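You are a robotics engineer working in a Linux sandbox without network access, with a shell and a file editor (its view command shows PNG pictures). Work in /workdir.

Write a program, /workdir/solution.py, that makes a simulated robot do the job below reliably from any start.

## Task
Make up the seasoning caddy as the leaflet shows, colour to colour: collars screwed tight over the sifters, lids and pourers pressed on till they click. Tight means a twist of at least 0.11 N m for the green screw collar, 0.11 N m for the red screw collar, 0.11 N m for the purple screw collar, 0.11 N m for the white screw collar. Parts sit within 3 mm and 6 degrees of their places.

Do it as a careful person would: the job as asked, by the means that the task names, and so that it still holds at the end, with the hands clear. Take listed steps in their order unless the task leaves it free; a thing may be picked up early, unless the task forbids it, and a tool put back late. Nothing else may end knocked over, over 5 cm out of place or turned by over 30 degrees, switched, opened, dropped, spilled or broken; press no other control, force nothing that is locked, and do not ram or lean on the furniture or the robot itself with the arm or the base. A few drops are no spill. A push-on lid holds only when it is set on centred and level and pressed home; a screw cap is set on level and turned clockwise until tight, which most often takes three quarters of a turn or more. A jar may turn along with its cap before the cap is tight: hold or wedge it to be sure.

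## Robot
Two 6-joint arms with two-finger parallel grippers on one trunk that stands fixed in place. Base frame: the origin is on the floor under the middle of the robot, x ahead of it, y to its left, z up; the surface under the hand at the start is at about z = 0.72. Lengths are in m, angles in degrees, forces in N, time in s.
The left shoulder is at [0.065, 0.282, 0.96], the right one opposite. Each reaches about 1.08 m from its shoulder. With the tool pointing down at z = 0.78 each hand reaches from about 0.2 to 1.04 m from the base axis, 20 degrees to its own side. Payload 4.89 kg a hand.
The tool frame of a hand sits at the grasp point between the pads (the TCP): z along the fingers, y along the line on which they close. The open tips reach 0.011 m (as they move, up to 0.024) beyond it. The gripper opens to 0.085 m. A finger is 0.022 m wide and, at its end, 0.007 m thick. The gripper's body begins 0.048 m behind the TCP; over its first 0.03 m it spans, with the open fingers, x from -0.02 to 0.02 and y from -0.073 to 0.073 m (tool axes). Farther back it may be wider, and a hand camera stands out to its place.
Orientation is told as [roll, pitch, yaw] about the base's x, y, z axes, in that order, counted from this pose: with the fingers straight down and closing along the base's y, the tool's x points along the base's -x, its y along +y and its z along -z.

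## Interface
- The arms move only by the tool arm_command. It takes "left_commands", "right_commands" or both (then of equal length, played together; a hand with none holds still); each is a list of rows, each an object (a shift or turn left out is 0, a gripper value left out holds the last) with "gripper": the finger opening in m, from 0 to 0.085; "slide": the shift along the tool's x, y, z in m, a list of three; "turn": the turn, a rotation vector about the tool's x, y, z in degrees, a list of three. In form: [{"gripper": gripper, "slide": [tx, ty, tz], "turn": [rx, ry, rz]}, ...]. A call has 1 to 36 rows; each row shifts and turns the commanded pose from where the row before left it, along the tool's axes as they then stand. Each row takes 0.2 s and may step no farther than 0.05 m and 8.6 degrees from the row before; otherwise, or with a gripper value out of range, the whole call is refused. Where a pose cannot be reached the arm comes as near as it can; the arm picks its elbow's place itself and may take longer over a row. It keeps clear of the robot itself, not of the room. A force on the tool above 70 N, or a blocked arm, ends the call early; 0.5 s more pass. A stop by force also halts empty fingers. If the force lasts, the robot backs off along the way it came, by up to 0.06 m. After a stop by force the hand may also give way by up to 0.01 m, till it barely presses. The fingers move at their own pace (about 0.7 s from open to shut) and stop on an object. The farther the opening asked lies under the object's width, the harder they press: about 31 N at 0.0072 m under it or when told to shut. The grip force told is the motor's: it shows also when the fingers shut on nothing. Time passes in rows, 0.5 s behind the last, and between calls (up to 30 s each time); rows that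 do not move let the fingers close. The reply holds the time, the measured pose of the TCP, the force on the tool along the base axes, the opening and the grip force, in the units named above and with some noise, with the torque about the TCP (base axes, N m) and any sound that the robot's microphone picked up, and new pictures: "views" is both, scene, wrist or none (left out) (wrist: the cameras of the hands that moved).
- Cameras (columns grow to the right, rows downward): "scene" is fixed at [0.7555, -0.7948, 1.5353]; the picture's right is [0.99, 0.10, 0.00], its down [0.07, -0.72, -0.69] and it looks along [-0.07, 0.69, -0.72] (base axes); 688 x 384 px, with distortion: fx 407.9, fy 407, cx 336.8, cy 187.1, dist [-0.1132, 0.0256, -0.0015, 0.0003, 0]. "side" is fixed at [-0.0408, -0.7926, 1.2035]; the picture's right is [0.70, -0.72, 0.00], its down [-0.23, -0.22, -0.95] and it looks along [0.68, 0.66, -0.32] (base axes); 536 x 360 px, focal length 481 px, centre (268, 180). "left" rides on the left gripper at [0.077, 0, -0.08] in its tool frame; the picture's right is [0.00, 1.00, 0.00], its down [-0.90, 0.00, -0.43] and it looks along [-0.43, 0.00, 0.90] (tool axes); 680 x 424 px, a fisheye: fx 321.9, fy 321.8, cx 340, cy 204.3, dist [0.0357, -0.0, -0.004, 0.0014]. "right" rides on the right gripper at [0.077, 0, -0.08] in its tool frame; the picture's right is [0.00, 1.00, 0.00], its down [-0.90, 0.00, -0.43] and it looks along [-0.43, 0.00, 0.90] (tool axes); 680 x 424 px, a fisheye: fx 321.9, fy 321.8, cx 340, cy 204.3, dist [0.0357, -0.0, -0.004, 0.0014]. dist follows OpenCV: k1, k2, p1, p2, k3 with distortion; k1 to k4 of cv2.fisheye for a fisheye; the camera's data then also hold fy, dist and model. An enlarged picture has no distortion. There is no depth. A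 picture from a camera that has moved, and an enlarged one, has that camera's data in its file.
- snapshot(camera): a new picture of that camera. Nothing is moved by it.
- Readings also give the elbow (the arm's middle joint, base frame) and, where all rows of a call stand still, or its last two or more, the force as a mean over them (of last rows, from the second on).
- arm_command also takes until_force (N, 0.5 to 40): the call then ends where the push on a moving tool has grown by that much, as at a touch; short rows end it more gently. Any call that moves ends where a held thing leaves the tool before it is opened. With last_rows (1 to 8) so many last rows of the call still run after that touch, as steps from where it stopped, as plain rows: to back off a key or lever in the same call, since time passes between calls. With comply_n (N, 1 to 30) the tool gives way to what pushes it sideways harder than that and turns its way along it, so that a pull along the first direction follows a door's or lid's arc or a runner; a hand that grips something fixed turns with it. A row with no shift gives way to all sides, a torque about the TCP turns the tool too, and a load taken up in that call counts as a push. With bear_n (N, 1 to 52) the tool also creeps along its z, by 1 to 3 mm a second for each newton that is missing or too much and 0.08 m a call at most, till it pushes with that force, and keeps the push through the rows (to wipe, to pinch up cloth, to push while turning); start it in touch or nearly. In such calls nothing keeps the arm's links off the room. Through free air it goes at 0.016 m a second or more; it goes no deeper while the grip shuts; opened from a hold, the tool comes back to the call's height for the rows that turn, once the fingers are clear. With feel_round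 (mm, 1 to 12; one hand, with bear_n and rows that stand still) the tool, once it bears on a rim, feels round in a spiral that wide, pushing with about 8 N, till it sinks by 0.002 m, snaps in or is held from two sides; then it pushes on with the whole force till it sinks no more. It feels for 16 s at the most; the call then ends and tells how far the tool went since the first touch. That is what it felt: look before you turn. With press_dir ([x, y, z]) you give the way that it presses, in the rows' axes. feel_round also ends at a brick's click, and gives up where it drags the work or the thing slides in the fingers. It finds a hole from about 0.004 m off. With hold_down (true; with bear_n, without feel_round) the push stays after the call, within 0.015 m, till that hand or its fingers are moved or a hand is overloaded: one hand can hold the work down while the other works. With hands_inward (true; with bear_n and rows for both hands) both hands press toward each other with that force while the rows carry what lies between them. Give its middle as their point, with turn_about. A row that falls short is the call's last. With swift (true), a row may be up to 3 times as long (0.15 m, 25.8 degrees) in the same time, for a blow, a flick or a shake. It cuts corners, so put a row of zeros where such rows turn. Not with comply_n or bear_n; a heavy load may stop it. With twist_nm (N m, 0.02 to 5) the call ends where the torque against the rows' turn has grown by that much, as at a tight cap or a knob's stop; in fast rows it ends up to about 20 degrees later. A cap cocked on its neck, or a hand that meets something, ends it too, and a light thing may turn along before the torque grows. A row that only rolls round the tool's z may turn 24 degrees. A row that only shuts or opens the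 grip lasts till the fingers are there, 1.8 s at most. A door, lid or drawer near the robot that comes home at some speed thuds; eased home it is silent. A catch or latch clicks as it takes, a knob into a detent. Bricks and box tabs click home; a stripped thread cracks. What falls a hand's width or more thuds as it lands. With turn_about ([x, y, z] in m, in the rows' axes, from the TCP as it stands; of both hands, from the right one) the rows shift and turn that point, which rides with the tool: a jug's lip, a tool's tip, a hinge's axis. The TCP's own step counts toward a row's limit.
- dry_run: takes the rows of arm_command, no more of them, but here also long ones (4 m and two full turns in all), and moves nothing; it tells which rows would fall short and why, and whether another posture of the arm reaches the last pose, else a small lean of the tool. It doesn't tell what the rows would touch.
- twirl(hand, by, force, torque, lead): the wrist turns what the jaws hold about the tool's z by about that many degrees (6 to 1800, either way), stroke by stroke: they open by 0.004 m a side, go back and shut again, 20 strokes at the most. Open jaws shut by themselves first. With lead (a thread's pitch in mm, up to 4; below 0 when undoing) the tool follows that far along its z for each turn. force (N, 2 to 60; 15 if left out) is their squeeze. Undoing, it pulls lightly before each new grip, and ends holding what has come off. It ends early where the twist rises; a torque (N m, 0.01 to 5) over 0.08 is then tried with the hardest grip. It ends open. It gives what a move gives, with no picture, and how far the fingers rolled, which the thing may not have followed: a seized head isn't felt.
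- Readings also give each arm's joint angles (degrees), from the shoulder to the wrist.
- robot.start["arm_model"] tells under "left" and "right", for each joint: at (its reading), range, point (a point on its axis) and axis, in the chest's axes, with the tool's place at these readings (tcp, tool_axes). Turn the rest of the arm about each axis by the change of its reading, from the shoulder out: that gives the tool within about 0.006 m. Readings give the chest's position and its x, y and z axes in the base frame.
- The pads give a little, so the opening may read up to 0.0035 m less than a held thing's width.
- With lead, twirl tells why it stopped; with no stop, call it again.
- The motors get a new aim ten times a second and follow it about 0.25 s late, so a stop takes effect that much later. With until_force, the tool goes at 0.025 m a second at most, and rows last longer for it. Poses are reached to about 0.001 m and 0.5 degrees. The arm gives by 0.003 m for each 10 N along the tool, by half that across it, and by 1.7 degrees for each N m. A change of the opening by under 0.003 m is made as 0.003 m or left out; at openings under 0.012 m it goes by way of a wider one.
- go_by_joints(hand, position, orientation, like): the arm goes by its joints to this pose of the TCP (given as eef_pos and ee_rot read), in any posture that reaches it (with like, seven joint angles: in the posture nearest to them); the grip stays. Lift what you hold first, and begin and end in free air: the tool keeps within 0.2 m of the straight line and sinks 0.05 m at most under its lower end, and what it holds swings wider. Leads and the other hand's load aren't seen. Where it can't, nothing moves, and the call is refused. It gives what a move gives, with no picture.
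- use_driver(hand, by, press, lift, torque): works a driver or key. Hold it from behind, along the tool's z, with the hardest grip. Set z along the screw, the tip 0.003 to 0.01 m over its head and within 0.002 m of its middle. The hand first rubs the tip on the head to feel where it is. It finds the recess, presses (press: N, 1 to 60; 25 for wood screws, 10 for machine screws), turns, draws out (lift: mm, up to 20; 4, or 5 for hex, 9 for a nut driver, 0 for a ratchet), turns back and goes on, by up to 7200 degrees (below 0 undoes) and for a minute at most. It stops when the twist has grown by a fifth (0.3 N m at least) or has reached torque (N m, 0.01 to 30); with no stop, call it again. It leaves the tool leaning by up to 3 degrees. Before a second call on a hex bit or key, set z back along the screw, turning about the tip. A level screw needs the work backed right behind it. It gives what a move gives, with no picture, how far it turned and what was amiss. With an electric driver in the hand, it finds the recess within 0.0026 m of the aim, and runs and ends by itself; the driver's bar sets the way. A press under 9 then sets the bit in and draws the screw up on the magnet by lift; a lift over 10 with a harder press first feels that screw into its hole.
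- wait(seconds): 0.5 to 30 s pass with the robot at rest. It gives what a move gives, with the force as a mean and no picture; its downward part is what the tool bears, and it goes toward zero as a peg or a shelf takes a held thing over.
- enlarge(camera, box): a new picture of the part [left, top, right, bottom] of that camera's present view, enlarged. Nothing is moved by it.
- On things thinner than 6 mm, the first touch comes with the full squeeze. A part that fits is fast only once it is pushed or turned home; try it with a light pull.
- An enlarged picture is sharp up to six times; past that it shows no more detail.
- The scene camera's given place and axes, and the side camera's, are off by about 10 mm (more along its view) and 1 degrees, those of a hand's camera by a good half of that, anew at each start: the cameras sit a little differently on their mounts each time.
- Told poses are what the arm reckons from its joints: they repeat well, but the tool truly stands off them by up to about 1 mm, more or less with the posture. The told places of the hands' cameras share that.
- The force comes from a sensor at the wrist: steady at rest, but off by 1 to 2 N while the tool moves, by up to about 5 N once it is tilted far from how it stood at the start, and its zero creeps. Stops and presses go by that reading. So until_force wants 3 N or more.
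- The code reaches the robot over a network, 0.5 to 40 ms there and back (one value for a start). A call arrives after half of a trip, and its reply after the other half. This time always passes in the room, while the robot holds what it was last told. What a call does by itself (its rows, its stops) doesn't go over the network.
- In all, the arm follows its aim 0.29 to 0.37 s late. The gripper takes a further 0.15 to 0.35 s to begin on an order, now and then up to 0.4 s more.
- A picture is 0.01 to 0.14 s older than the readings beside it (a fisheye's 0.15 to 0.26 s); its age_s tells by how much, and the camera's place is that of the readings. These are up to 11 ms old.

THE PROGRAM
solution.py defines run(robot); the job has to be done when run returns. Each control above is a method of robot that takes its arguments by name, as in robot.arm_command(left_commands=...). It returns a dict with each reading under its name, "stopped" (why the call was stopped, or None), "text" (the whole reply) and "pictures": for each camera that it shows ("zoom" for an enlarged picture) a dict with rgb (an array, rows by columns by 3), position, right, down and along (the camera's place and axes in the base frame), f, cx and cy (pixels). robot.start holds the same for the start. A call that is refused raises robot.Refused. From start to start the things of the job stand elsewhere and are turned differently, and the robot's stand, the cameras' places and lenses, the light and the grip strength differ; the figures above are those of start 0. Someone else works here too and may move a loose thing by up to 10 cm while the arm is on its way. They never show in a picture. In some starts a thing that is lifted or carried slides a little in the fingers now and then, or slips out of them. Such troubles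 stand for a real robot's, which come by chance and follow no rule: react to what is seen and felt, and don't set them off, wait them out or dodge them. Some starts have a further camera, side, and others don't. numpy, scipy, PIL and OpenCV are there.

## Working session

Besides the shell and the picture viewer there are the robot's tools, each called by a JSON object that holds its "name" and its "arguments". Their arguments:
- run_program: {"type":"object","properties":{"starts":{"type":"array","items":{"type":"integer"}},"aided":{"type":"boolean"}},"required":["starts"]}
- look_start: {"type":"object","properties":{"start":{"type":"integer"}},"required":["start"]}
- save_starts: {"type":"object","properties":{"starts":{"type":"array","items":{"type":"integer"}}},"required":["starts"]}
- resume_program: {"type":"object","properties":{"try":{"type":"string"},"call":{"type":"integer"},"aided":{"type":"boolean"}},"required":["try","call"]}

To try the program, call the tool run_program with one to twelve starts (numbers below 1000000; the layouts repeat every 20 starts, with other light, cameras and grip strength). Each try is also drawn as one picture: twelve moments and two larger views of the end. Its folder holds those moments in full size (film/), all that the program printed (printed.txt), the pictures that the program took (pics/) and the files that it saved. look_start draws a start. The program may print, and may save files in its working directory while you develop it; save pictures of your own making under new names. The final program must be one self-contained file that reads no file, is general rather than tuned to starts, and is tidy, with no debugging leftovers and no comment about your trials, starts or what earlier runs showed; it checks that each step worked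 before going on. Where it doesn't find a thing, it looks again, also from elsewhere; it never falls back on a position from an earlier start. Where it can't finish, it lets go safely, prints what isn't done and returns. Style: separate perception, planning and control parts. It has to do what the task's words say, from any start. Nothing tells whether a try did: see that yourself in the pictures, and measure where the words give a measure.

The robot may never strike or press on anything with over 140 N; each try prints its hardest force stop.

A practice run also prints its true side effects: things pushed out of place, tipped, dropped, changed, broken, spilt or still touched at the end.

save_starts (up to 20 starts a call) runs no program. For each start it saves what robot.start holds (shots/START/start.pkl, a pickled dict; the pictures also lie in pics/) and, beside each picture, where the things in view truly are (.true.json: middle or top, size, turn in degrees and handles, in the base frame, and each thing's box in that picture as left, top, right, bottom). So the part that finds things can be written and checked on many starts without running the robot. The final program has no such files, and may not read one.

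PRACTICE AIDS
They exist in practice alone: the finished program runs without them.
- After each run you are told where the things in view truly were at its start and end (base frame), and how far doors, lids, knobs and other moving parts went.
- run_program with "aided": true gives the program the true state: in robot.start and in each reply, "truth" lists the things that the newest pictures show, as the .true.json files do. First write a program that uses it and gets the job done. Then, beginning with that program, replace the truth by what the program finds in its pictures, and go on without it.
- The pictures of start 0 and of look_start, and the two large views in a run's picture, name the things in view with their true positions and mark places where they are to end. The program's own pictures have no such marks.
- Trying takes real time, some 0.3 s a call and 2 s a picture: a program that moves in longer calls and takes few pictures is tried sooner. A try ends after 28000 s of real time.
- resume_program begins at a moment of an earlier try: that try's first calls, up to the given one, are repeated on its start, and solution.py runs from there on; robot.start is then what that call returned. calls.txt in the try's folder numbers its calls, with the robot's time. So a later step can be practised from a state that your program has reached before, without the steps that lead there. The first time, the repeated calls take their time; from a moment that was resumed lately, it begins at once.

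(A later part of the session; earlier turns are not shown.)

```bash
cd /workdir && cat src/40_detect.py
```

```text
# ======================================================================================================================
# Perception: finding the parts
# ======================================================================================================================

AS_LAID_OUT = [(kind, SHAPES[kind].attitudes[0]) for kind in STEPS]
ANY_WAY_UP = [(kind, attitude) for kind in STEPS for attitude in SHAPES[kind].attitudes]


def edge_field(picture):
    """Sharp edges as (cos, sin) of twice their normal's angle and a strength, all between -1 and 1."""
    logs = np.log(picture + 20)
    along_x, along_y = (cv2.Sobel(logs, -1, *order, scale=1 / 8) for order in ((1, 0), (0, 1)))
    xx, yy, xy = ((a * b) @ np.ones(3, np.float32) for a, b in ((along_x,) * 2, (along_y,) * 2, (along_x, along_y)))
    power = xx + yy
    floor = 0.0012 + 0.7 * cv2.GaussianBlur(power, (0, 0), 3)
    return np.dstack([xx - yy, 2 * xy, power]) / (power + floor)[..., None]


def outline_match(edge_map, edges, step):
    """How well the edges, taken as flat, lie on the edge field when they are put at each cell."""
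    size = int(np.abs(edges.points[:, :2]).max() / step) + 3
    angles = 2 * np.arctan2(edges.tangents[:, 0], -edges.tangents[:, 1])
    columns, rows = np.round(edges.points[:, :2] / step + size).astype(int).T
    score = 0
    for channel, values in enumerate((np.cos(angles), np.sin(angles))):
        kernel = np.zeros((2 * size + 1,) * 2, np.float32)
        np.add.at(kernel, (rows, columns), values / len(values))
        score = score + cv2.filter2D(edge_map[..., channel], -1, kernel, borderType=0)
    return score


def peaks(score, least, spacing):
    tops = (score >= least) & (score == cv2.dilate(score, np.ones((spacing, spacing))))
    return sorted(zip(*np.nonzero(tops)), key=lambda cell: -score[cell])


def standing_outline(kind, attitude):
    """What shows all round an upright or overturned part from above: layers of (height, flat edges, weight, yaws)."""
    shape = SHAPES[kind]
    shown = (TOP, UPPER, OUTLINE) if attitude == UPRIGHT else (FOOT, UNDER)
    contours = [contour[:3] for contour in shape.contours if contour[3] in shown and contour[2] > 0.007]
    ring_weight = (0.4 if shape.square else 1) / sum(not square for square, _, _ in contours)
    return [(height if attitude == UPRIGHT else shape.height - height, contour_edges(square, 0, half),
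             0.6 if square else ring_weight, np.radians(np.arange(0, 90 if square else 1, 6)))
            for square, height, half in contours]


def lying_outline(kind):
    """Such layers for a part on its side, round its middle and with its top toward x."""
    shape, yaws = SHAPES[kind], np.radians(np.arange(0, 360, 10))
    radius = shape.radius
    if kind == "pourer":
        cap = rectangle_edges((0, 0, 0), POURER_CAP / 2, radius, 0.002, 12)
        spout = [line_edges((0.017, side * 0.0042, 0), (0.037, side * 0.0025, 0), 10) for side in (-1, 1)]
        return [(radius, Edges.joined([cap, *spout]), 1, yaws)]
    ends = [height - shape.height / 2 for _, height, _ in shape.hull[:2]]
    rims = [line_edges((x, -0.7 * radius, 0), (x, 0.7 * radius, 0), 20) for x in ends]
    flanks = [line_edges((ends[0], y, 0), (ends[1], y, 0), 10) for y in (-radius, radius)]
    return [(1.85 * radius, Edges.joined(rims), 0.6, yaws), (radius, Edges.joined(flanks), 0.4, yaws)]


def propose(views, area, sought):
    """Rough poses at which the outlines of the sought kinds and attitudes show at their heights."""
    plan = Plan(area, 0.001)
    fields, proposals = {}, []
    for kind, attitude in sought:
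        layers = lying_outline(kind) if attitude == LYING else standing_outline(kind, attitude)
        scores = np.float32(0)
        for height, edges, weight, yaws in layers:
            if height not in fields:
                fields[height] = plan.mean(views, height, edge_field)[0]
            scores = scores + weight * np.stack([
                outline_match(fields[height], edges.placed(Pose.flat(0, 0, 0, yaw)), plan.step) for yaw in yaws])
        score, best_yaw = scores.max(0), max((layer[3] for layer in layers), key=len)[scores.argmax(0)]
        if kind == "pourer":
            yellowness = cv2.blur(plan.mean(views, SHAPES[kind].radius, tint)[0][..., 1], (13, 13))
            score = score * (yellowness > np.median(yellowness) + 0.3)
        proposals += [on_table(kind, attitude, plan.place(*cell), best_yaw[cell], score[cell])
                      for cell in peaks(score, 0.17 if attitude == LYING else 0.2, 21)[:30]]
    return proposals


def best_views(views, point, count):
    """The views that show a point most nearly from above, with room round it."""
    ring = point + 0.025 * np.array([[0, 0, 0], [1, 0, 0], [-1, 0, 0], [0, 1, 0], [0, -1, 0]])
    seeing = [view for view in views if view.sees(view.project(ring)[None]).all()]
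    return sorted(seeing, key=lambda view: np.linalg.norm(view.camera.p - point))[:count]


def fit_on_table(thing, views, reaches=(0.003, 0.002, 0.0015, 0.001), starts=()):
    """The thing slid and turned on its support until its edges fit the views, with the fit's quality as its score."""
    middle = thing.middle

    def pose(x):
        R = turn("z", x[2])
        return Pose(middle + (x[0], x[1], 0) + R @ (thing.pose.p - middle), R @ thing.pose.R)

    spreads = (0.005, 0.005, 0.1 * (thing.shape.square or thing.attitude == LYING))
    x, quality = best_alignment(lambda x: [(view, part_edges(thing.kind, pose(x), view)) for view in views],
                                spreads, reaches, starts)
    return Thing(thing.kind, thing.colour, pose(x), quality)


def fit_seated(thing, view, above):
    """A seated part slid and turned until its edges, from this height on it upward, fit the view."""
    def pose(x):
        return thing.pose.nudged((x[0], x[1], 0, 0, 0, x[2]))

    spreads = (0.002, 0.002, 0.08 * (thing.shape.square and above < thing.shape.height / 2))
    x, quality = best_alignment(lambda x: [(view, part_edges(thing.kind, pose(x), view, above))], spreads,
                                (0.002, 0.0015, 0.001, 0.0007, 0.0005, 0.0005), ring_of_starts(0.0025))
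    return Thing(thing.kind, thing.colour, pose(x), quality)


def paint_points(thing, view):
    """Points on a part, in the world, where the view shows its colour."""
    shape = thing.shape
    if not shape.square and thing.kind != "pourer" and thing.attitude != LYING:
        rings = PAINTED_RINGS[thing.kind][thing.attitude == OVERTURNED]
        return thing.pose.to_world(np.concatenate([contour_edges(False, *ring).points for ring in rings]))
    heights = np.linspace(0.038, 0.051, 5) if shape.square else np.linspace(0.003, min(thing.length - 0.003, 0.014), 5)
    band = Edges.joined([contour_edges(shape.square, height, shape.radius) for height in heights])
    outward = np.cross(band.tangents, UP)
    outward *= np.sign((outward * band.points).sum(1))[:, None]
    facing = (unit(thing.pose.to_local(view.camera.p) - band.points) * outward).sum(1)
    return thing.pose.to_world(band.points[facing > 0.15])


def paint_of(thing, views):
    """A part's tint against the table's; None if the views do not show it."""
    samples = []
    for view in views:
        pixels = view.project(paint_points(thing, view))[None]
        if pixels.size and view.sees(pixels).sum() > 20:
            samples.append(tint(view.colours(pixels)[view.sees(pixels)]) - table_tint(view))
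    return np.median(np.concatenate(samples), axis=0) if samples else None


def ring_tints(thing, view, radius):
    """The tints round a circle in the plane of whichever end of a part is up."""
    ring = contour_edges(False, thing.shape.height * (thing.attitude == UPRIGHT), radius)
    return tint(view.colours(view.project(thing.pose.to_world(ring.points))[None]))[0]


def ring_step(thing, views, inner, outer):
    """How much the tint changes between two such circles, all the way round and not only where a shadow ends."""
    steps = np.concatenate([ring_tints(thing, view, outer) - ring_tints(thing, view, inner) for view in views])
    return np.linalg.norm(np.median(steps, axis=0))


def shows_sieve(thing, views):
    """Whether the lightness goes up and down twelve times round what would be a sifter's outer ring of holes."""
    waves = abs(np.fft.rfft([ring_tints(thing, view, 0.0115)[:, 2] for view in views])) / 28
    return (waves[:, 12] > 3 * (0.003 + np.sqrt((waves[:, [7, 8, 9, 15, 16, 17]] ** 2).mean(1)))).any()


def stands_out(thing, paint, view):
    """Whether a small part's colour ends round it, as that of a piece of wood would not."""
    pixels = view.project(thing.middle + contour_edges(False, 0, thing.shape.radius + 0.012).points)
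    gaps = (tint(view.colours(pixels[None]))[0] - table_tint(view) - paint)[:, :2]
    return np.mean(np.linalg.norm(gaps, axis=1) < 0.45 * np.hypot(*paint[:2])) < 0.15


def colour_name(paint, choices):
    """Which of the colours a tint is, or None."""
    chroma, hue = np.hypot(paint[0], paint[1]), np.arctan2(paint[1], paint[0])
    if "white" in choices and chroma < 0.17:
        return "white" if paint[2] > -0.1 else None
    gaps = {name: abs(wrap(hue - np.arctan2(*tint(PAINT[name])[1::-1]))) for name in choices if name != "white"}
    name = min(gaps, key=gaps.get)
    return name if chroma > 0.12 and gaps[name] < np.radians(28) else None


def has_its_marks(thing, paint, views):
    """Whether the views show what sets a part in this attitude apart from others of much the same outline."""
    chroma = np.hypot(*paint[:2])
    if thing.shape.square:
        return True
    if thing.kind == "pourer":
        return chroma > 0.3 and any(stands_out(thing, paint, view) for view in views)
    if thing.attitude == LYING:
        return chroma > 0.3 or paint[2] > 0.15
    if (chroma < 0.17 and shows_sieve(thing, views)) != ((thing.kind, thing.attitude) == ("sifter", UPRIGHT)):
        return False
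    if thing.kind == "sifter":
        return chroma < 0.17
    if thing.kind == "collar":
        return ring_step(thing, views, 0.004, 0.016 if thing.attitude == UPRIGHT else 0.022) > 0.25
    return (ring_step(thing, views, 0.016, 0.0195) > 0.14) == (thing.attitude == OVERTURNED)


def identify(thing, views):
    """Names the colour of a fitted part; None where the pictures do not show such a part after all."""
    paint = paint_of(thing, views)
    if paint is None or not has_its_marks(thing, paint, views):
        return None
    return "grey" if thing.kind == "sifter" else colour_name(paint, thing.shape.colours)


def least_fit(thing):
    """The quality of a fit from which on a close view bears a part out; glass shows fewer of its edges."""
    return 0.35 if thing.shape.square else 0.45


def looks_like(thing, view):
    """Whether a close view, with the hand's shadow in it, leaves a part's colour or holes as they were seen before."""
    paint = paint_of(thing, [view])
    if paint is None:
        return True
    if thing.kind == "sifter" and thing.attitude == UPRIGHT:
        return shows_sieve(thing, [view])
    if thing.colour in ("white", "grey"):
        return np.hypot(*paint[:2]) < 0.25
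    return colour_name(paint, [name for name in thing.shape.colours if name != "white"]) == thing.colour


def detect(views, area, sought, ruled_out):
    """The parts of the sought kinds and attitudes within the area, surest first. ruled_out(point) bars a place."""
    found = []
    for guess in sorted(propose(views, area, sought), key=lambda guess: -guess.score):
        seeing = best_views(views, guess.middle, 5)
        if not seeing or ruled_out(guess.middle):
            continue
        if any(other.score > guess.score + 0.85 and level_gap(guess.middle, other.middle) < 0.03 for other in found):
            continue
        thing = fit_on_table(guess, seeing)
        if thing.score < 0.55 and identify(thing, seeing):
            thing = fit_on_table(guess, seeing, starts=ring_of_starts(0.004))
        thing.colour = identify(thing, seeing) if thing.score > 0.25 else None
        if thing.colour:
            quality = np.median([fit_on_table(thing, [view], (0.002, 0.0015, 0.001)).score for view in seeing[:3]])
            thing.score = guess.score + quality
            if quality > 0.38 and thing.score > 0.68:
                found.append(thing)
    kept = []
    for thing in sorted(found, key=lambda thing: -thing.score):
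        if all(level_gap(thing.middle, other.middle) > 0.9 * (thing.shape.radius + other.shape.radius) for other in kept):
            kept.append(thing)
    return kept


def leaflet_edges():
    half, top = LEAFLET_HALF_WIDTH, np.array([np.tan(LEAFLET_LEAN), 0, 1]) * LEAFLET_HEIGHT
    sides = [line_edges((0, side, 0) + 0.05 * top, (0, side, 0) + 0.5 * top, 20) for side in (-half, half)]
    return Edges.joined(sides + [line_edges((0, 0.01 - half, 0), (0, half - 0.01, 0), 40)])


def find_leaflet(views, caddy):
    """The middle of the leaflet's lower edge, with x toward its back, and the quality of the fit.

    That edge shows as a long step up to white with print behind it, somewhere beyond the caddy.
    """
    def step_up(picture):
        light = np.pad(tint(picture)[..., 2:], ((0, 0), (3, 2), (0, 0)), mode="edge")
        return np.clip(light[:, 5:] - light[:, :-5], 0, 0.4)

    plan = Plan(WORK_AREA, 0.002)
    printed = cv2.blur(plan.mean(views, 0.03, edge_field)[0][..., 2], (25, 1))
    evidence = plan.mean(views, 0.004, step_up)[0][..., 0] * np.minimum(np.pad(printed, ((0, 0), (0, 22)))[:, 22:], 0.2)
    evidence *= plan.x > caddy.p[0] + CADDY_HALF[1]
    along = np.arange(-135, 136)
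    yaws = np.radians(np.arange(-20, 20.1, 0.5))
    score, best_yaw = np.zeros_like(evidence), np.zeros_like(evidence)
    for yaw in yaws:
        kernel = np.zeros((len(along),) * 2, np.float32)
        rows, columns = (np.round(along * factor).astype(int) + 135 for factor in (np.cos(yaw), -np.sin(yaw)))
        kernel[rows, columns] = np.where(abs(along) * plan.step < LEAFLET_HALF_WIDTH, 1, -1)
        here = cv2.filter2D(evidence, -1, kernel, borderType=0)
        best_yaw[here > score] = yaw
        score = np.maximum(score, here)
    fits = []
    for cell in peaks(score, 0.4 * score.max(), 21)[:4]:
        guess = Pose.flat(*plan.place(*cell), yaw=best_yaw[cell])
        near = sorted(views, key=lambda view: np.linalg.norm(view.camera.p - guess.p))[:8]
        x, quality = align(lambda x: [(view, leaflet_edges().placed(guess.nudged(x))) for view in near],
                           (0.005, 0.02, 0, 0, 0, 0.02), (0.02, 0.015, 0.01, 0.006, 0.004, 0.003))
        fits.append((guess.nudged(x), quality))
    return max(fits, key=lambda fit: fit[1])


def bare_table(views, area):
    """A plan of the area, and for each cell how far it is from anything that is not seen as smooth table."""
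    plan = Plan(area, 0.002)
    edges, count = plan.mean(views, 0.005, edge_field)
    busy = (cv2.blur(edges[..., 2], (3, 3)) > 0.22) | (count == 0)
    busy[[0, -1]] = busy[:, [0, -1]] = True
    return plan, cv2.distanceTransform((~busy).astype(np.uint8), cv2.DIST_L2, 5) * plan.step


def fit_in_hand(thing, view):
    """How a held part sits in the tool frame, sought near how it sat before, and the quality of the fit.

    One picture tells little about depth and tilt, so these are left as they were unless it shows a clear change.
    """
    grip = thing.pose
    pivot = Pose(grip.to_world(UP * np.clip(grip.to_local(np.zeros(3))[2], 0, thing.shape.height)))
    about_pivot = pivot.inverse() @ grip
    free = np.array([0.003, 0.001, 0.003, 0.01, 0.05, 0.01 * (thing.shape.square or abs(grip.R[2, 2]) < 0.9)])

    def held(x):
        return pivot.nudged(x) @ about_pivot

    def scene(x):
        return [(view, part_edges(thing.kind, view.tool @ held(x), view))]

    reaches = (0.002, 0.0015, 0.001, 0.0007, 0.0005)
    steady = align(scene, free * (1, 1, 0, 0, 0, 1), reaches)
    slides = itertools.product((0, -0.003, 0.003), (0, 0.003, 0.007, -0.003), (0, -0.15, 0.15))
    starts = [np.array([along, 0, down, 0, tilt, 0]) for along, down, tilt in slides] if steady[1] < 0.7 else []
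    best = best_alignment(scene, free, reaches, starts)
    slight = abs(best[0][2]) < 0.0012 and abs(best[0][4]) < np.radians(2.5)
    x, quality = steady if steady[1] > best[1] - (0.1 if slight else 0.0) else best
    return held(x), quality
```

```bash
cd /workdir && cat src/50_plan.py
```

```text
# ======================================================================================================================
# Planning: reach, clearance, grasps and paths
# ======================================================================================================================

POINTING_DOWN = np.diag([-1.0, 1.0, -1.0])
CARRY_HEIGHT = TABLE + 0.145  # above the tallest loose part, wherever that may have been put
LOW_CARRY_HEIGHT = TABLE + 0.04  # above the small parts, so that a slip does little harm
LOW_CARRY_BERTH = 0.15  # from tall things, which may have been shifted since they were seen
FINGER_GAP = 0.004  # between an open finger and the part
TIP_HEIGHTS = {"jar": 0.040, "cruet": 0.062, "sifter": 0.0065, "collar": 0.003, "lid": 0.0028, "pourer": 0.004}
ROLLING_LEANS = np.radians((55, -35))  # a quarter turn apart; both keep the hand and its camera off the table


def hand_pose(position, yaw, pitch=0.0):
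    """The tool pointing down, leant by pitch about its closing axis, then turned by yaw."""
    return Pose(np.asarray(position, float), turn("z", yaw) @ turn("y", pitch) @ POINTING_DOWN)


class Kinematics:
    """One arm's joint chain, built from the robot's own model."""

    def __init__(self, model, chest):
        used = [i for i, axis in enumerate(model["axis"]) if np.linalg.norm(axis) > 0.5]
        self.used = used
        self.axes = unit(np.array(model["axis"])[used] @ chest.R.T)
        self.points = chest.to_world(np.array(model["point"])[used])
        self.home = np.radians(model["at"])[used]
        self.limits = np.radians(model["range"])[used].T
        self.tool = chest @ Pose(np.array(model["tcp"]), Rotation.from_matrix(np.array(model["tool_axes"]).T).as_matrix())
        self.base = self.points[0]
        self.home_bearing = self.bearing(self.tool.p)

    def bearing(self, point):
        return np.arctan2(point[1] - self.base[1], point[0] - self.base[0])

    def forward(self, joints):
        """The tool's pose, and a point on each joint's axis with that axis."""
        turns = Rotation.from_rotvec(self.axes * (joints - self.home)[:, None]).as_matrix()
        frame, points, axes = Pose(np.zeros(3)), [], []
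        for R, point, axis in zip(turns, self.points, self.axes):
            points.append(frame.to_world(point))
            axes.append(frame.R @ axis)
            frame = frame @ Pose(point - R @ point, R)
        return frame @ self.tool, np.array(points), np.array(axes)

    def solve(self, pose, spare):
        """Joint angles that put the tool at the pose in the arm's usual posture, or None.

        They keep off the ends of their ranges: well with a spare of 1, not at all with 0.
        """
        joints = self.home.copy()
        swing = self.bearing(pose.p) - self.home_bearing
        joints[0] += swing * self.axes[0, 2]
        joints[-1] += wrap(pose.yaw - self.tool.yaw - swing) * np.sign(self.axes[-1, 2])
        for _ in range(25):
            tool, points, axes = self.forward(joints)
            error = np.concatenate([pose.p - tool.p, 0.3 * Rotation.from_matrix(pose.R @ tool.R.T).as_rotvec()])
            if np.linalg.norm(error) < 3e-4:
                joints[-1] = wrap(joints[-1])
                low, high = self.limits + spare * np.radians([[10, 8, 18, 10, 10, 8], [-10, -8, -8, -10, -10, -8]])
                inside = (joints > low).all() and (joints < high).all()
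                return joints if inside and np.sin(joints[4]) * np.sin(self.home[4]) > 0.3 + 0.1 * spare else None
            slopes = np.vstack([np.cross(axes, tool.p - points).T, 0.3 * axes.T])
            step = slopes.T @ np.linalg.solve(slopes @ slopes.T + 1e-4 * np.eye(6), error)
            joints += step * min(1.0, 0.4 / abs(step).max())
        return None

    def wrist_yaw(self, pose):
        """The tool's yaw, counted so that going from one such yaw to another keeps the last joint in its range."""
        reach = np.linalg.norm((pose.p - self.base)[:2])
        offset = self.axes[1] @ (self.tool.p - self.base)
        middle = self.bearing(pose.p) - np.arcsin(np.clip(offset / reach, -1, 1))
        return middle + wrap(pose.yaw - middle)

    def link_points(self, joints):
        """Points along the middle of the forearm and the wrist."""
        points = self.forward(joints)[1]
        return np.concatenate([np.linspace(points[i], points[i + 1], 6) for i in (2, 3, 4)])


def hand_points(opening):
    """Points all over the hand's surface, in the tool frame."""
    clouds = []
    for index, (low, high) in enumerate(hand_boxes(opening)):
        spacing = 0.006 if index < 4 else 0.014
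        counts = np.ceil((high - low) / spacing).astype(int) + 1
        cells = np.array(list(itertools.product(*map(range, counts))))
        clouds.append(low + (high - low) * cells[((cells == 0) | (cells == counts - 1)).any(1)] / (counts - 1))
    return np.concatenate(clouds)


class Scene:
    """What is known to be where: the caddy with the parts seated in it, the loose parts and the leaflet."""

    def __init__(self, caddy, leaflet):
        self.caddy, self.leaflet = caddy, leaflet
        self.loose = []
        self.seated = {}  # (kind, colour of the pocket) -> pose in the caddy's frame
        self.doubted = []
        self.spots = []
        self.span = (-LEAFLET_HALF_WIDTH, LEAFLET_HALF_WIDTH)  # how far to either side of the leaflet parts were seen

    def seated_thing(self, kind, colour):
        return Thing(kind, colour if kind != "sifter" else "grey", self.caddy @ self.seated[kind, colour])

    def seated_things(self):
        return [self.seated_thing(*place) for place in self.seated]

    def place_of(self, kind, colour):
        """Where a part is to end."""
        if kind not in BASE_OF:
            return pocket_pose(self.caddy, colour)
        return self.seated_thing(BASE_OF[kind], colour).pose.shifted(UP * SEAT_HEIGHTS[kind])

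    def take_in(self, found):
        """Adds newly seen loose parts; they replace whatever was thought to lie at their places."""
        self.loose = found + [thing for thing in self.loose
                              if all(level_gap(thing.middle, other.middle) > 0.03 for other in found)]
        asides = [*self.span, *(self.leaflet.to_local(thing.middle)[1] for thing in found)]
        self.span = min(asides), max(asides)

    def seat(self, kind, colour, pose):
        """Notes a part as standing level in its place, at this pose as seen from above."""
        seat = Pose.flat(*pose.p[:2], self.place_of(kind, colour).p[2], pose.yaw)
        self.seated[kind, colour] = self.caddy.inverse() @ seat

    def loosen(self, kind, colour):
        """Counts a part that may sit badly in its place as a loose one that rests there."""
        thing = self.seated_thing(kind, colour)
        self.loose.append(Thing(kind, thing.colour, thing.pose.shifted(UP * THREAD_TRAVEL * (kind == "collar")), 2.0))
        del self.seated[kind, colour]

    def write_off(self, thing):
        """Drops a part that a close look did not bear out, and doubts whatever is seen in its place later."""
        self.loose = [other for other in self.loose if other is not thing]
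        self.doubted.append(thing)

    def likeliest(self, kind, colour):
        """The loose part that is most surely of this kind and fits this colour, or None."""
        def sureness(thing):
            doubts = sum(other.kind == kind and np.linalg.norm(other.middle - thing.middle) < 0.02 for other in self.doubted)
            return thing.score - 0.3 * doubts - np.maximum(np.linalg.norm(thing.middle - self.caddy.p) - 0.3, 0)

        fitting = [thing for thing in self.loose if thing.kind == kind and thing.colour in (colour, "grey")]
        return max(fitting, key=sureness, default=None)

    def mark_spots(self, plan, bareness):
        """Notes where parts can be put down: where some lie now, and on bare table within the span that they cover."""
        sure = np.array([thing.middle for thing in self.loose if thing.score > 0.9] + [self.caddy.p])
        span = self.leaflet.to_local(sure)[:, :2]
        places = np.dstack([plan.x, plan.y, np.full_like(plan.x, TABLE)])[::8, ::8][bareness[::8, ::8] > 0.035]
        places = np.concatenate([places, sure[:-1]])
        local = self.leaflet.to_local(places)[:, :2]
        self.spots = list(places[((local > span.min(0) + 0.02) & (local < span.max(0) - 0.02)).all(1), :2])

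    def ruled_out(self, point):
        """Whether no loose part can lie there."""
        depth, aside, _ = self.leaflet.to_local(point)
        return (depth > LEAFLET_DEPTH or (depth > 0 and abs(aside) < LEAFLET_HALF_WIDTH)
                or (abs(self.caddy.to_local(point)[:2]) < np.add(CADDY_HALF, 0.005)).all())

    def prisms(self, things):
        """Upright obstacles as (pose, half sizes of the core, radius round the core, top)."""
        prisms = [(self.caddy, CADDY_HALF, 0.0, TABLE + CADDY_HEIGHT)]
        for thing in things:
            shape, pose = thing.shape, thing.pose
            top = thing.middle[2] + shape.height - thing.length / 2
            if thing.attitude == LYING:
                flat = Pose.flat(*thing.middle[:2], yaw=thing.heading)
                prisms.append((flat, (thing.length / 2, shape.radius), 0.0, TABLE + 2 * shape.radius))
                if thing.kind == "pourer":
                    prisms.append((flat.nudged((0.024, 0, 0, 0, 0, 0)), (0.012, 0), 0.004, TABLE + 0.018))
            elif shape.square:
                prisms += [(pose, (0.02, 0.02), 0.004, top - 0.014), (pose, (0, 0), shape.contours[1][2] + 0.002, top)]
            elif thing.kind == "pourer":
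                prisms += [(pose, (0, 0), shape.radius, pose.p[2] + POURER_CAP), (pose, (0, 0), 0.004, top)]
            else:
                prisms.append((pose, (0, 0), shape.radius, top))
        return prisms

    def clearance(self, points, target=None):
        """The least distance from the points to anything but the table and the parts that stand at the target point.

        What stands to the sides of the job's things is not known, so the table is taken to rise there like a bank.
        """
        things = [thing for thing in self.loose + self.seated_things()
                  if target is None or level_gap(thing.middle, target) > 0.01]
        depth, aside, height = self.leaflet.to_local(points).T
        face = height * np.sin(LEAFLET_LEAN) - depth * np.cos(LEAFLET_LEAN)
        card = np.max([face, -depth, abs(aside) - LEAFLET_HALF_WIDTH, height - LEAFLET_HEIGHT], axis=0)
        bank = np.minimum(np.maximum(self.span[0] - aside, aside - self.span[1]) - 0.045, 0.25)
        least = min(card.min() - 0.003, LEAFLET_DEPTH - depth.max(), (height - bank).min())
        low, high = points.min(0), points.max(0)
        for pose, half, radius, top in self.prisms(things):
            away = np.maximum(low - pose.p, pose.p - high)[:2].max() - np.hypot(*half) - radius
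            if max(away, low[2] - top) < least:
                beyond = abs(pose.to_local(points)[:, :2]) - half
                sideways = np.linalg.norm(np.maximum(beyond, 0), axis=1) + np.minimum(beyond.max(1), 0) - radius
                least = min(least, np.maximum(sideways, points[:, 2] - top).min())
        return least

    def off_caddy(self, points):
        """How far points are from the caddy, as seen from above."""
        return np.linalg.norm(np.maximum(abs(self.caddy.to_local(points)[..., :2]) - CADDY_HALF, 0), axis=-1)

    def off_tall_things(self, point):
        tall = [thing for thing in self.loose if thing.shape.square]
        return min([self.off_caddy(point)] + [level_gap(point, thing.middle) - thing.shape.radius for thing in tall])

    def room_for(self, chain, poses, body, target=None, spare=1.0):
        """The least clearance of the body's points and the arm's links over the tool poses; -1 if out of reach."""
        least = 1.0
        for pose in poses:
            joints = chain.solve(pose, spare)
            if joints is None:
                return -1.0
            links = self.clearance(chain.link_points(joints), target) - 0.06
            least = min(least, links, self.clearance(pose.to_world(body), target))
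        return least


def roomiest(scene, chain, poses, body, target, twist=0.0):
    """These tool poses, each come to from above, as far as there is room: most room first, then the wrist nearest to
    this twist from straight."""
    ranked = []
    for pose in poses:
        lowest = pose.to_world(body)[:, 2].min()
        stops = [pose.shifted(UP * rise) for rise in (max(CARRY_HEIGHT + 0.01 - lowest, 0.07), 0.06, 0.025, 0)]
        room = scene.room_for(chain, stops, body, target) if lowest > TABLE + 0.001 else 0
        if room > 0.002:
            ranked.append((min(room, 0.012) - 0.0012 * abs(wrap(pose.yaw - chain.bearing(pose.p) - twist)), pose))
    return [pose for _, pose in sorted(ranked, key=lambda entry: -entry[0])]


def free_spots(scene, chains):
    """Places at which to put a part down, well within the reach of these arms: most room first, and well spread."""
    def merit(spot):
        room = scene.clearance(np.array([[*spot, TABLE + 0.005]]))
        strain = sum(max(abs(np.linalg.norm(spot - chain.base[:2]) - 0.55) - 0.12, 0) for chain in chains)
        strain += max(np.linalg.norm(spot - scene.caddy.p[:2]) - 0.27, 0)
        return min(room, 0.1) - 0.5 * strain if room > 0.045 else -np.inf

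    chosen = []
    for value, spot in sorted(((merit(spot), spot) for spot in scene.spots), key=lambda entry: -entry[0]):
        if value > -np.inf and all(np.linalg.norm(spot - other) > 0.05 for other in chosen):
            chosen.append(spot)
    return chosen[:12]


def grip_width(thing):
    """Where a part that rests like this is taken: an overturned sifter by its plug, all else at its widest."""
    return 2 * (SIFTER_PLUG if (thing.kind, thing.attitude) == ("sifter", OVERTURNED) else thing.shape.radius)


def clear_opening(thing):
    return 2 * (thing.shape.radius + FINGER_GAP)


def open_hand(thing):
    """Points over the hand as it is opened to go round a part."""
    return hand_points(clear_opening(thing))


def fitting_turns(thing):
    """The turns about its own axis that leave a part as good as before."""
    return np.radians(np.arange(0, 360, 90 if thing.shape.square else 15))


def grasp_at(thing, tips, yaw, lean):
    """The tool pose that has the ends of the fingers at this point once they have closed on the part."""
    tool = hand_pose(tips, yaw, lean)
    return tool.shifted(-fingertip(grip_width(thing)) * tool.R[:, 2])


def standing_grasps(thing, lean):
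    """Tool poses that take an upright or overturned part by its sides, leant by this much about the closing axis."""
    height = TIP_HEIGHTS[thing.kind] + 0.009 * abs(np.sin(lean)) - thing.length / 2
    return [grasp_at(thing, thing.middle + turn("z", yaw) @ (-0.007 * np.sin(2 * lean), 0, height), yaw, lean)
            for yaw in thing.pose.yaw + fitting_turns(thing)]


def lying_grasp(thing, about, lean):
    """The tool pose that takes a lying part across its axis, turned from its heading and leant by these angles."""
    depth = min(thing.shape.radius - 0.0035 - 0.011 * abs(np.sin(lean)), 0.0066)
    return grasp_at(thing, thing.pose.to_world(UP * 0.0113) - UP * depth, thing.heading + about, lean)


def rolling_grasps(thing):
    """Grasps, each list with its lean, from which a quarter turn of the hand brings a part nearer to upright."""
    if thing.attitude == LYING:
        return [([lying_grasp(thing, np.pi * (lean < 0), lean)], lean) for lean in ROLLING_LEANS]
    return [(standing_grasps(thing, lean), lean) for lean in ROLLING_LEANS]


def ways_to_bring(thing):
    """Ways to move a part that cannot be taken upright from straight above, best first.

    Each is a list of grasps and how far the hand is to pitch before it puts the part down. A part that is not upright
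    is rolled over by a quarter turn; where there is no room for that, it is first laid elsewhere.
    """
    if thing.attitude == LYING:
        shifts = [[lying_grasp(thing, about, lean) for about in (0, np.pi) for lean in np.radians(leans)]
                  for leans in ((0,), (20, -20), (40, -35))]
    else:
        shifts = [standing_grasps(thing, lean) for lean in np.radians((0, 15, -15, 30, -30, 42))]
    rolls = [] if thing.attitude == UPRIGHT else rolling_grasps(thing)
    return [(grasps, -np.sign(lean) * np.pi / 2) for grasps, lean in rolls] + [(grasps, 0.0) for grasps in shifts]


def glide(chain, start, end):
    """A function from 0..1 to the poses between two, with the wrist turning the way that its range allows."""
    yaws = chain.wrist_yaw(start), chain.wrist_yaw(end)
    leans = [turn("z", -yaw) @ pose.R for yaw, pose in zip(yaws, (start, end))]
    change = Rotation.from_matrix(leans[0].T @ leans[1]).as_rotvec()

    def between(share):
        R = turn("z", yaws[0] + share * (yaws[1] - yaws[0])) @ leans[0] @ Rotation.from_rotvec(share * change).as_matrix()
        return Pose(start.p + share * (end.p - start.p), R)

    return between, np.linalg.norm(end.p - start.p), abs(yaws[1] - yaws[0]) + np.linalg.norm(change)


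def sampled(chain, corners, shift, angle):
    """Poses along the path through the corners, no farther apart than the shift and the angle."""
    poses = corners[:1]
    for start, end in zip(corners, corners[1:]):
        between, length, turned = glide(chain, start, end)
        poses += map(between, np.linspace(0, 1, int(max(length / shift, turned / angle)) + 2)[1:])
    return poses


def plain_routes(scene, chain, first, last):
    """Ways across between two poses: straight, bowed away from the trunk, and drawn back from the leaflet."""
    drawn_back = [pose.shifted((min(0, scene.leaflet.p[0] - 0.09 - pose.p[0]), 0, 0)) for pose in (first, last)]
    bow = glide(chain, first, last)[0](0.5)
    bow = bow.shifted((max(0, chain.base[0] + 0.45 - bow.p[0]), 0, 0))
    return [[first, last], [first, bow, last], [first, *drawn_back, last]]


def routes_round_caddy(scene, chain, first, last):
    """The ways by the caddy's corners that beat the straight one for keeping a load off the open pockets, best first."""
    def cost(points):
        track = np.concatenate([np.linspace(a, b, 30) for a, b in zip(points, points[1:])])
        return np.linalg.norm(np.diff(track, axis=0), axis=1) @ (1 + 8 * (scene.off_caddy(track[1:]) < 0.025))

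    corners = scene.caddy.to_world(np.array([(1, 1, 0), (1, -1, 0), (-1, -1, 0), (-1, 1, 0)]) * np.add((*CADDY_HALF, 0), 0.04))
    corners[:, 2] = max(first.p[2], last.p[2])
    ways = [[first.p, *corners[(start + step * np.arange(count)) % 4], last.p]
            for start in range(4) for step, count in ((1, 1), (1, 2), (-1, 2))]
    between = glide(chain, first, last)[0]
    routes = []
    for points in sorted((way for way in ways if cost(way) < cost([first.p, last.p]) - 0.1), key=cost)[:4]:
        lengths = np.cumsum(np.linalg.norm(np.diff(points, axis=0), axis=1))
        routes.append([first] + [Pose(point, between(length / lengths[-1]).R) for point, length in zip(points[1:], lengths)])
    return routes


def begun_low(scene, chain, route, body, height):
    """The route with its beginning brought down to this height, for as long as nothing tall is near."""
    def lowered(pose):
        return pose.shifted(UP * (height - pose.p[2]))

    def safe(pose):
        return (scene.off_tall_things(pose.p) > LOW_CARRY_BERTH
                and scene.room_for(chain, [lowered(pose)], body, spare=0.4) > 0.008)

    if not safe(route[0]):
        return route
    for count in range(1, len(route)):
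        leg = sampled(chain, route[count - 1:count + 1], 0.025, 0.25)
        reached = list(itertools.takewhile(safe, leg))
        if len(reached) < len(leg):
            return [*map(lowered, route[:count] + reached[-1:]), *reached[-1:], *route[count:]]
    return [*map(lowered, route)]


def plan_path(scene, chain, start, end, body, loaded=False):
    """Poses that lead up, across and down to the end pose, no higher than it takes to clear everything; or None."""
    sag = max(pose.p[2] - pose.to_world(body)[:, 2].min() for pose in (start, end))
    most, best = -0.003, None
    for height in CARRY_HEIGHT + sag + np.arange(0, 0.16, 0.03):
        first, last = (pose.shifted(UP * max(0, height - pose.p[2])) for pose in (start, end))
        needed = np.clip(scene.room_for(chain, [first, last], body, spare=0.4) - 0.002, 0.004, 0.02)
        routes = routes_round_caddy(scene, chain, first, last) if loaded else []
        for route in routes + plain_routes(scene, chain, first, last):
            surplus = scene.room_for(chain, sampled(chain, route, 0.025, 0.25), body, spare=0.4) - needed
            if surplus > most:
                most, best = surplus, route
            if most >= 0:
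                break
        if most >= 0:
            break
    if best and loaded and start.p[2] < LOW_CARRY_HEIGHT + sag:
        best = begun_low(scene, chain, best, body, LOW_CARRY_HEIGHT + sag)
    return best and best + [end]
```

```bash
cd /workdir && cat src/60_arm.py src/65_cell.py src/70_look.py
```

```text
# ======================================================================================================================
# Control: one arm with its hand and camera
# ======================================================================================================================

ROW_SHIFT, ROW_TURN, ROWS_PER_CALL = 0.047, np.radians(8.2), 36
FULL_OPENING = 0.085
HOVER = 0.055  # over a part: clear of it, and near enough for a good look


class Setback(Exception):
    """A step did not work out, and may be tried again."""


class Missing(Setback):
    def __init__(self, thing):
        super().__init__(f"the {thing} is not where it was")
        self.thing = thing


class BadHold(Setback):
    """The part has to be put down and taken afresh."""


class CaddyMoved(Setback):
    """The caddy has to be looked for."""


class Stuck(Exception):
    """The job cannot go on."""


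def rows_through(poses):
    steps = [a.inverse() @ b for a, b in zip(poses, poses[1:])]
    return [{"slide": step.p.tolist(), "turn": Rotation.from_matrix(step.R).as_rotvec(degrees=True).tolist()}
            for step in steps]


def pose_gap(a, b):
    """The distance and the angle between two poses."""
    return np.linalg.norm(a.p - b.p), Rotation.from_matrix(a.R.T @ b.R).magnitude()


class Arm:
    def __init__(self, robot, hand, readings):
        self.robot, self.hand, self.readings = robot, hand, readings
        chest = Pose(np.array(readings["chest position"]), np.array(readings["chest axes"]).T)
        self.chain = Kinematics(readings["arm_model"][hand], chest)
        self.lens = readings["pictures"][hand]
        self.aim = self.pose  # the commanded pose, from which the rows of a call count
        self.mount_error = None
        self.heard = ""  # the sounds of its calls since this was last emptied
        self.held = None  # the part in the fingers, with its pose in the tool frame
        self.held_width = 0.0

    def reading(self, name):
        return np.array(self.readings[f"{self.hand}_{name}"])

    @property
    def pose(self):
        R = Rotation.from_euler("xyz", self.reading("ee_rot"), degrees=True).as_matrix()
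        return Pose(self.reading("eef_pos"), R @ POINTING_DOWN)

    @property
    def opening(self):
        return float(self.reading("gripper_width"))

    @property
    def twist(self):
        """How far the wrist is turned from straight."""
        return self.pose.yaw - self.chain.bearing(self.pose.p)

    def load(self):
        """A list with the held part at its place in the world, or an empty one."""
        return [self.held.at(self.pose @ self.held.pose)] if self.held else []

    def gripping(self):
        """Whether the fingers still have the held part between them."""
        return self.opening > self.held_width - 0.0055

    def body(self):
        """Points over the hand and what it holds, in the tool frame."""
        return np.concatenate([hand_points(self.opening)] + ([self.held.outline()] if self.held else []))

    def call(self, name, **arguments):
        reply = getattr(self.robot, name)(**arguments)
        self.readings.update(reply)
        self.heard += " ".join(line for line in reply["text"].splitlines() if line.startswith("heard"))
        return reply

    def send(self, rows, **options):
        reply = self.call("arm_command", **{self.hand + "_commands": rows}, **options)
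        if reply["stopped"]:
            self.aim = self.pose
        return reply

    def can_follow(self, corners):
        """Whether the robot finds the path within reach and clear of itself."""
        rows = rows_through(sampled(self.chain, [self.aim] + corners, 0.15, 0.6))
        return "fall short" not in self.robot.dry_run(**{self.hand + "_commands": rows})["text"]

    def move(self, target, pace=1.0, corrections=1):
        """Goes straight to the pose through free air, easing in and out, and checks that it got there."""
        between, length, angle = glide(self.chain, self.aim, target)
        if length < 0.0001 and angle < np.radians(0.1):
            return
        shares = np.linspace(0, 1, int(1.5 * max(length / ROW_SHIFT, angle / ROW_TURN) / pace) + 2)
        rows = rows_through([between(share ** 2 * (3 - 2 * share)) for share in shares]) + [{}]
        for first in range(0, len(rows), ROWS_PER_CALL):
            stopped = self.send(rows[first:first + ROWS_PER_CALL])["stopped"]
            if stopped:
                raise Setback(f"the {self.hand} arm was stopped: {stopped}")
        distance, angle = pose_gap(self.pose, target)
        self.aim = target.shifted(0.3 * (self.pose.p - target.p))
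        if distance > 0.002 or angle > np.radians(0.4):
            self.aim = self.pose
        if distance > 0.003 or angle > np.radians(2):
            if not corrections:
                raise Setback(f"the {self.hand} arm fell short by {distance * 1000:.0f} mm")
            self.move(target, pace, corrections - 1)

    def rise(self, height):
        """Goes straight up, unless the tool is that high already."""
        if height > self.pose.p[2] + 0.001:
            self.move(self.aim.shifted(UP * (height - self.aim.p[2])), pace=0.6)

    def feel_toward(self, target, force, row=0.004):
        """Goes slowly to the pose, but ends at a touch. Returns whether something was touched."""
        between, length, _ = glide(self.chain, self.aim, target)
        poses = [between(share) for share in np.linspace(0, 1, min(int(length / row), ROWS_PER_CALL - 2) + 2)]
        self.aim = target
        return bool(self.send(rows_through(poses) + [{}], until_force=force)["stopped"])

    def twirl(self, degrees, torque):
        """Screws what is between the fingers by that much at most. Returns whether the twist rose to the torque."""
        reply = self.call("twirl", hand=self.hand, by=degrees, force=20, torque=torque,
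                          lead=float(np.sign(degrees)) * THREAD_PITCH * 1000)
        self.aim = self.pose
        return "rose to the torque" in reply["text"]

    def set_opening(self, opening):
        self.send([{"gripper": float(np.clip(opening, 0, FULL_OPENING))}, {}])

    def close_on(self, thing):
        """Grips a part, which has to stop the fingers at its width."""
        self.held_width = grip_width(thing)
        self.set_opening(self.held_width - 0.009)
        if not self.gripping() or self.opening > self.held_width + 0.002:
            self.set_opening(clear_opening(thing))
            raise Missing(thing)
        grip = self.pose.inverse() @ thing.pose
        self.held = thing.at(grip.shifted((0, -grip.p[1], 0)))

    def release(self):
        """Opens the fingers just clear of the held part, and returns that as it stands in the world."""
        part, = self.load()
        self.set_opening(clear_opening(part))
        self.held = None
        return part

    def rise_over(self, thing):
        self.rise(thing.outline()[:, 2].max() + HOVER)

    def picture(self, box):
        view = View(self.robot.enlarge(camera=self.hand, box=box)["pictures"]["zoom"], self.hand, self.pose, self.opening)
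        return view if self.mount_error is None else view.calibrated(self.mount_error)

    def look(self, points):
        """An enlarged picture that takes in the points, as far as the camera can see them."""
        local = (self.pose @ CAMERA_IN_TOOL).to_local(points).reshape(-1, 1, 3)
        local[..., 2] = np.maximum(local[..., 2], 0.01)
        lens = self.lens
        matrix = np.array([[lens["f"], 0, lens["cx"]], [0, lens["fy"], lens["cy"]], [0, 0, 1]])
        pixels = cv2.fisheye.projectPoints(local, np.zeros(3), np.zeros(3), matrix, lens["dist"])[0][:, 0]
        size = np.array(lens["rgb"].shape[1::-1])
        low, high = pixels.min(0).clip(0, size), pixels.max(0).clip(0, size)
        half = np.clip((high - low).max() / 2 + 22, 60, size.min() / 2)
        middle = np.clip((low + high) / 2, half, size - half)
        return self.picture([int(value) for value in (*(middle - half), *(middle + half))])

    def look_below(self):
        """A wide picture of the table straight under the camera."""
        height, width = self.lens["rgb"].shape[:2]
        return self.picture([int(0.23 * width), 0, int(0.77 * width), int(0.54 * height)])


# ======================================================================================================================
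# Control: both arms in the scene
# ======================================================================================================================

SURVEY_HEIGHT = TABLE + 0.36
PARKING = {"right": (0.42, -0.60), "left": (0.38, 0.64)}


class Cell:
    """The two arms and the scene that they share. One arm works at a time while the other waits at its side."""

    def __init__(self, robot):
        readings = dict(robot.start)
        self.arms = [Arm(robot, hand, readings) for hand in PARKING]
        self.scene = None
        self.done = set()  # the places, as (kind, colour), whose parts have been fastened and checked
        self.twist = 0.0  # the turn of the wrist to prefer, so that a new attempt comes from another side

    @property
    def worker(self):
        """The arm that assembles; the other one only brings parts within its reach."""
        return self.arms[0]

    def park(self, arm):
        spot = hand_pose((*PARKING[arm.hand], SURVEY_HEIGHT), 0)
        if pose_gap(arm.pose, spot)[0] > 0.01:
            self.follow(arm, spot)

    def make_way_for(self, arm):
        for other in self.arms:
            if other is not arm:
                self.park(other)

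    def follow(self, arm, target):
        if self.scene is None:
            arm.rise(target.p[2])
            arm.move(target)
            return
        path = arm.held and plan_path(self.scene, arm.chain, arm.pose, target, arm.body(), loaded=True)
        if not (path and arm.can_follow(path)):
            path = plan_path(self.scene, arm.chain, arm.pose, target, arm.body())
        if path is None:
            raise Setback(f"no clear way for the {arm.hand} arm")
        for pose in path:
            arm.move(pose, pace=0.7 if arm.held else 1.0)

    def travel(self, arm, target):
        self.make_way_for(arm)
        self.follow(arm, target)

    def choose(self, arm, poses, body, target=None):
        """The best of the tool poses that the arm has room and reach for, or None."""
        for pose in roomiest(self.scene, arm.chain, poses, body, target, self.twist)[:8]:
            self.make_way_for(arm)
            path = plan_path(self.scene, arm.chain, arm.pose, pose, body)
            if path and arm.can_follow(path):
                return pose
        return None


# ======================================================================================================================
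# The job: looking
# ======================================================================================================================

SURVEY_ROWS = (0.42, 0.59, 0.76)
SURVEY_COLUMNS = {"right": (-0.5, -0.3, -0.1), "left": (0.28, 0.09)}
SURVEY_SHIFTS = ((0.03, 0.08), (-0.04, -0.07))


def tour(cell, arm, shift):
    """Pictures of this arm's side of the table from high up."""
    views = []
    for index, y in enumerate(SURVEY_COLUMNS[arm.hand]):
        for x in SURVEY_ROWS[::(-1) ** index]:
            spot = hand_pose((x + shift[0], y + shift[1], SURVEY_HEIGHT), 0)
            if cell.scene is None or cell.scene.room_for(arm.chain, [spot], arm.body()) > 0.02:
                cell.travel(arm, spot)
                views.append(arm.look_below())
    return views


def caddy_views(cell, arm, caddy, swing):
    """Pictures of the whole caddy with the hand turned either way, and with it shifted to either side."""
    cell.make_way_for(arm)
    views = []
    for twist, aside in ((-swing, 0), (0, -0.11), (0, 0.11), (swing, 0)):
        yaw = arm.chain.bearing(caddy.p) + twist
        outward = caddy.p + turn("z", yaw) @ (-0.04, aside, 0) - arm.chain.base
        outward *= min(1.0, 0.78 / np.hypot(*outward[:2]))
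        arm.move(hand_pose((*(arm.chain.base + outward)[:2], TABLE + 0.31), yaw))
        views.append(arm.look(caddy_edges().placed(caddy).points))
    return views


def calibrate_from_afar(cell, arm, caddy):
    """Learns how the arm's camera sits on its mount. Returns the views used and the caddy's pose as they show it."""
    for swing in np.radians((85, 70, 100)):
        views = caddy_views(cell, arm, caddy, swing)
        error, fitted, quality = exact_mount(views, *rough_mount(views, caddy))
        if quality > 0.7:
            arm.mount_error = error
            return views, fitted
        caddy = search_caddy(views[-2:])[0]
    raise Stuck(f"the {arm.hand} camera does not show the caddy clearly")


def calibrate_from_near(cell, far_views):
    """Refines the mount of the worker's camera with views of the empty caddy from as near as it will see the parts."""
    arm, scene = cell.worker, cell.scene
    for least in (0.85, 0.75, 0.65):
        views = []
        for yaw in arm.chain.bearing(scene.caddy.p) + np.radians((150, 75, 0, -75, -150)):
            spot = hand_pose(scene.caddy.p + UP * 0.1, yaw)
            if scene.room_for(arm.chain, [spot], arm.body()) > 0.015:
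                cell.travel(arm, spot)
                views.append(arm.look(caddy_edges().placed(scene.caddy).points))
        error, caddy, quality = exact_mount(far_views + views, arm.mount_error, scene.caddy)
        if quality > least:
            arm.mount_error, scene.caddy = error, caddy
            return
        find_caddy(cell)
        far_views, scene.caddy = calibrate_from_afar(cell, arm, scene.caddy)


def first_survey(cell):
    """Finds the caddy, calibrates both cameras on it, and finds the leaflet and the parts."""
    views = [view for arm in cell.arms[::-1] for view in tour(cell, arm, (0, 0))]
    caddy, _ = search_caddy(views)
    cell.arms.sort(key=lambda arm: np.linalg.norm(arm.chain.base - caddy.p))
    far_views, caddy = calibrate_from_afar(cell, cell.worker, caddy)
    calibrate_from_afar(cell, cell.arms[1], caddy)
    errors = {arm.hand: arm.mount_error for arm in cell.arms}
    views = [view.calibrated(errors[view.hand]) for view in views]
    leaflet, quality = find_leaflet(views, caddy)
    if quality < 0.3:
        raise Stuck("the leaflet, which the arms have to keep clear of, is not to be seen")
    cell.scene = Scene(caddy, leaflet)
    cell.scene.take_in(detect(views, WORK_AREA, AS_LAID_OUT, cell.scene.ruled_out))
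    cell.scene.mark_spots(*bare_table(views, WORK_AREA))
    calibrate_from_near(cell, far_views)


def survey_again(cell, shift):
    views = [view for arm in cell.arms[::-1] for view in tour(cell, arm, shift)]
    cell.scene.take_in(detect(views, WORK_AREA, ANY_WAY_UP, cell.scene.ruled_out))


def views_round(cell, point):
    """Pictures of the table round a point from a few places above it."""
    arm = min(cell.arms, key=lambda arm: max(np.hypot(*(point - arm.chain.base)[:2]), 0.75))
    body = arm.body()
    views = []
    for angle in np.radians((0, 120, 240)):
        eye = point[:2] + 0.07 * turn("z", angle)[:2, 0]
        yaw = arm.chain.bearing(eye)
        outward = turn("z", yaw)[:2, 0]
        wanted = np.hypot(*(eye - arm.chain.base[:2])) + CAMERA_IN_TOOL.p[0]
        for reach in np.clip(wanted, 0.42, 0.82) - np.arange(0, 0.25, 0.04):
            spot = hand_pose((*(arm.chain.base[:2] + reach * outward), TABLE + 0.27), yaw)
            if cell.scene.room_for(arm.chain, [spot], body) > 0.02:
                cell.travel(arm, spot)
                views.append(arm.look_below().without(arm.load()))
                break
    return views


def look_round(cell, point):
    """Takes anew what lies near a point."""
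    views = views_round(cell, point)
    if views:
        cell.scene.take_in(detect(views, around(point, 0.17), ANY_WAY_UP, cell.scene.ruled_out))


def find(cell, kind, colour):
    """The loose part for this place; the whole table is looked over again if none is known."""
    for shift in SURVEY_SHIFTS:
        if cell.scene.likeliest(kind, colour) is None:
            survey_again(cell, shift)
    thing = cell.scene.likeliest(kind, colour)
    if thing is None:
        raise Stuck(f"no {kind} for the {colour} place is to be seen")
    return thing


def find_caddy(cell):
    """Looks for the caddy in the neighbourhood of where it was."""
    scene = cell.scene
    views = views_round(cell, scene.caddy.p)
    rough, _ = match_caddy(views, around(scene.caddy.p, 0.3), scene.caddy.yaw + np.radians(np.arange(-60, 61, 4)), 0.004)
    rough, _ = match_caddy(views, around(rough.p, 0.19), rough.yaw + np.radians(np.arange(-4, 5)), 0.002)
    hiding = [Thing(kind, colour, rough @ pose) for (kind, colour), pose in scene.seated.items()]
    caddy, quality = fit_caddy([view.without(hiding) for view in views], rough)
    if quality > 0.6:
        scene.caddy = caddy


def track_caddy(scene, arm):
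    """Takes the caddy's pose anew from where the hand is."""
    view = arm.look(caddy_edges().placed(scene.caddy).points)
    hiding = scene.seated_things() + scene.loose + arm.load()
    caddy, quality = fit_caddy([view.without(hiding)], scene.caddy)
    if quality < 0.6:
        raise CaddyMoved("the caddy is not where it was")
    scene.caddy = caddy


def confirm(arm, thing):
    """Takes a loose part's pose anew from where the hand is."""
    view = arm.look(thing.outline())
    fitted = fit_on_table(thing, [view], (0.003, 0.002, 0.0015, 0.001, 0.0007, 0.0005), ring_of_starts(0.004))
    if fitted.score < least_fit(thing) or not looks_like(fitted, view):
        raise Missing(thing)
    thing.pose = fitted.pose


def seen_in_hand(arm):
    """Takes anew how the held part sits in the fingers. Returns whether the picture shows that."""
    part = arm.held
    if not arm.gripping():
        raise Setback(f"the {part} is not in the fingers")
    pose, quality = fit_in_hand(part, arm.look(arm.pose.to_world(part.outline())))
    if quality > least_fit(part):
        part.pose = pose
    return quality > least_fit(part)


def check_hold(arm):
    if not seen_in_hand(arm):
        raise BadHold(f"the {arm.held} has shifted in the fingers")


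def measure_seated(scene, arm, kind, colour):
    """Takes anew where in the caddy a seated part stands, by its top. Returns whether it is seen there."""
    thing = scene.seated_thing(kind, colour)
    top = thing.pose.to_world(contour_edges(False, thing.length, thing.shape.radius).points)
    view = arm.look(top).without(arm.load())
    fitted = fit_seated(thing, view, above=-1 if kind in ("lid", "pourer") else thing.length - 0.007)
    seen = fitted.score > least_fit(thing) and bool(arm.held or looks_like(fitted, view) or kind != "sifter")
    if seen:
        scene.seat(kind, colour, fitted.pose)
    return seen


def jar_skew(scene, arm, colour):
    """How far a seated jar is turned from square in its pocket, by its label; None if that is not seen."""
    jar = scene.seated_thing("jar", colour)
    hiding = [scene.seated_thing(*key) for key in scene.seated if key != ("jar", colour) and key[1] == colour]
    fitted = fit_seated(jar, arm.look(jar.outline()).without(hiding), above=CADDY_HEIGHT - POCKET_FLOOR)
    return wrap(fitted.pose.yaw - scene.caddy.yaw, np.pi / 2) if fitted.score > 0.4 else None
```

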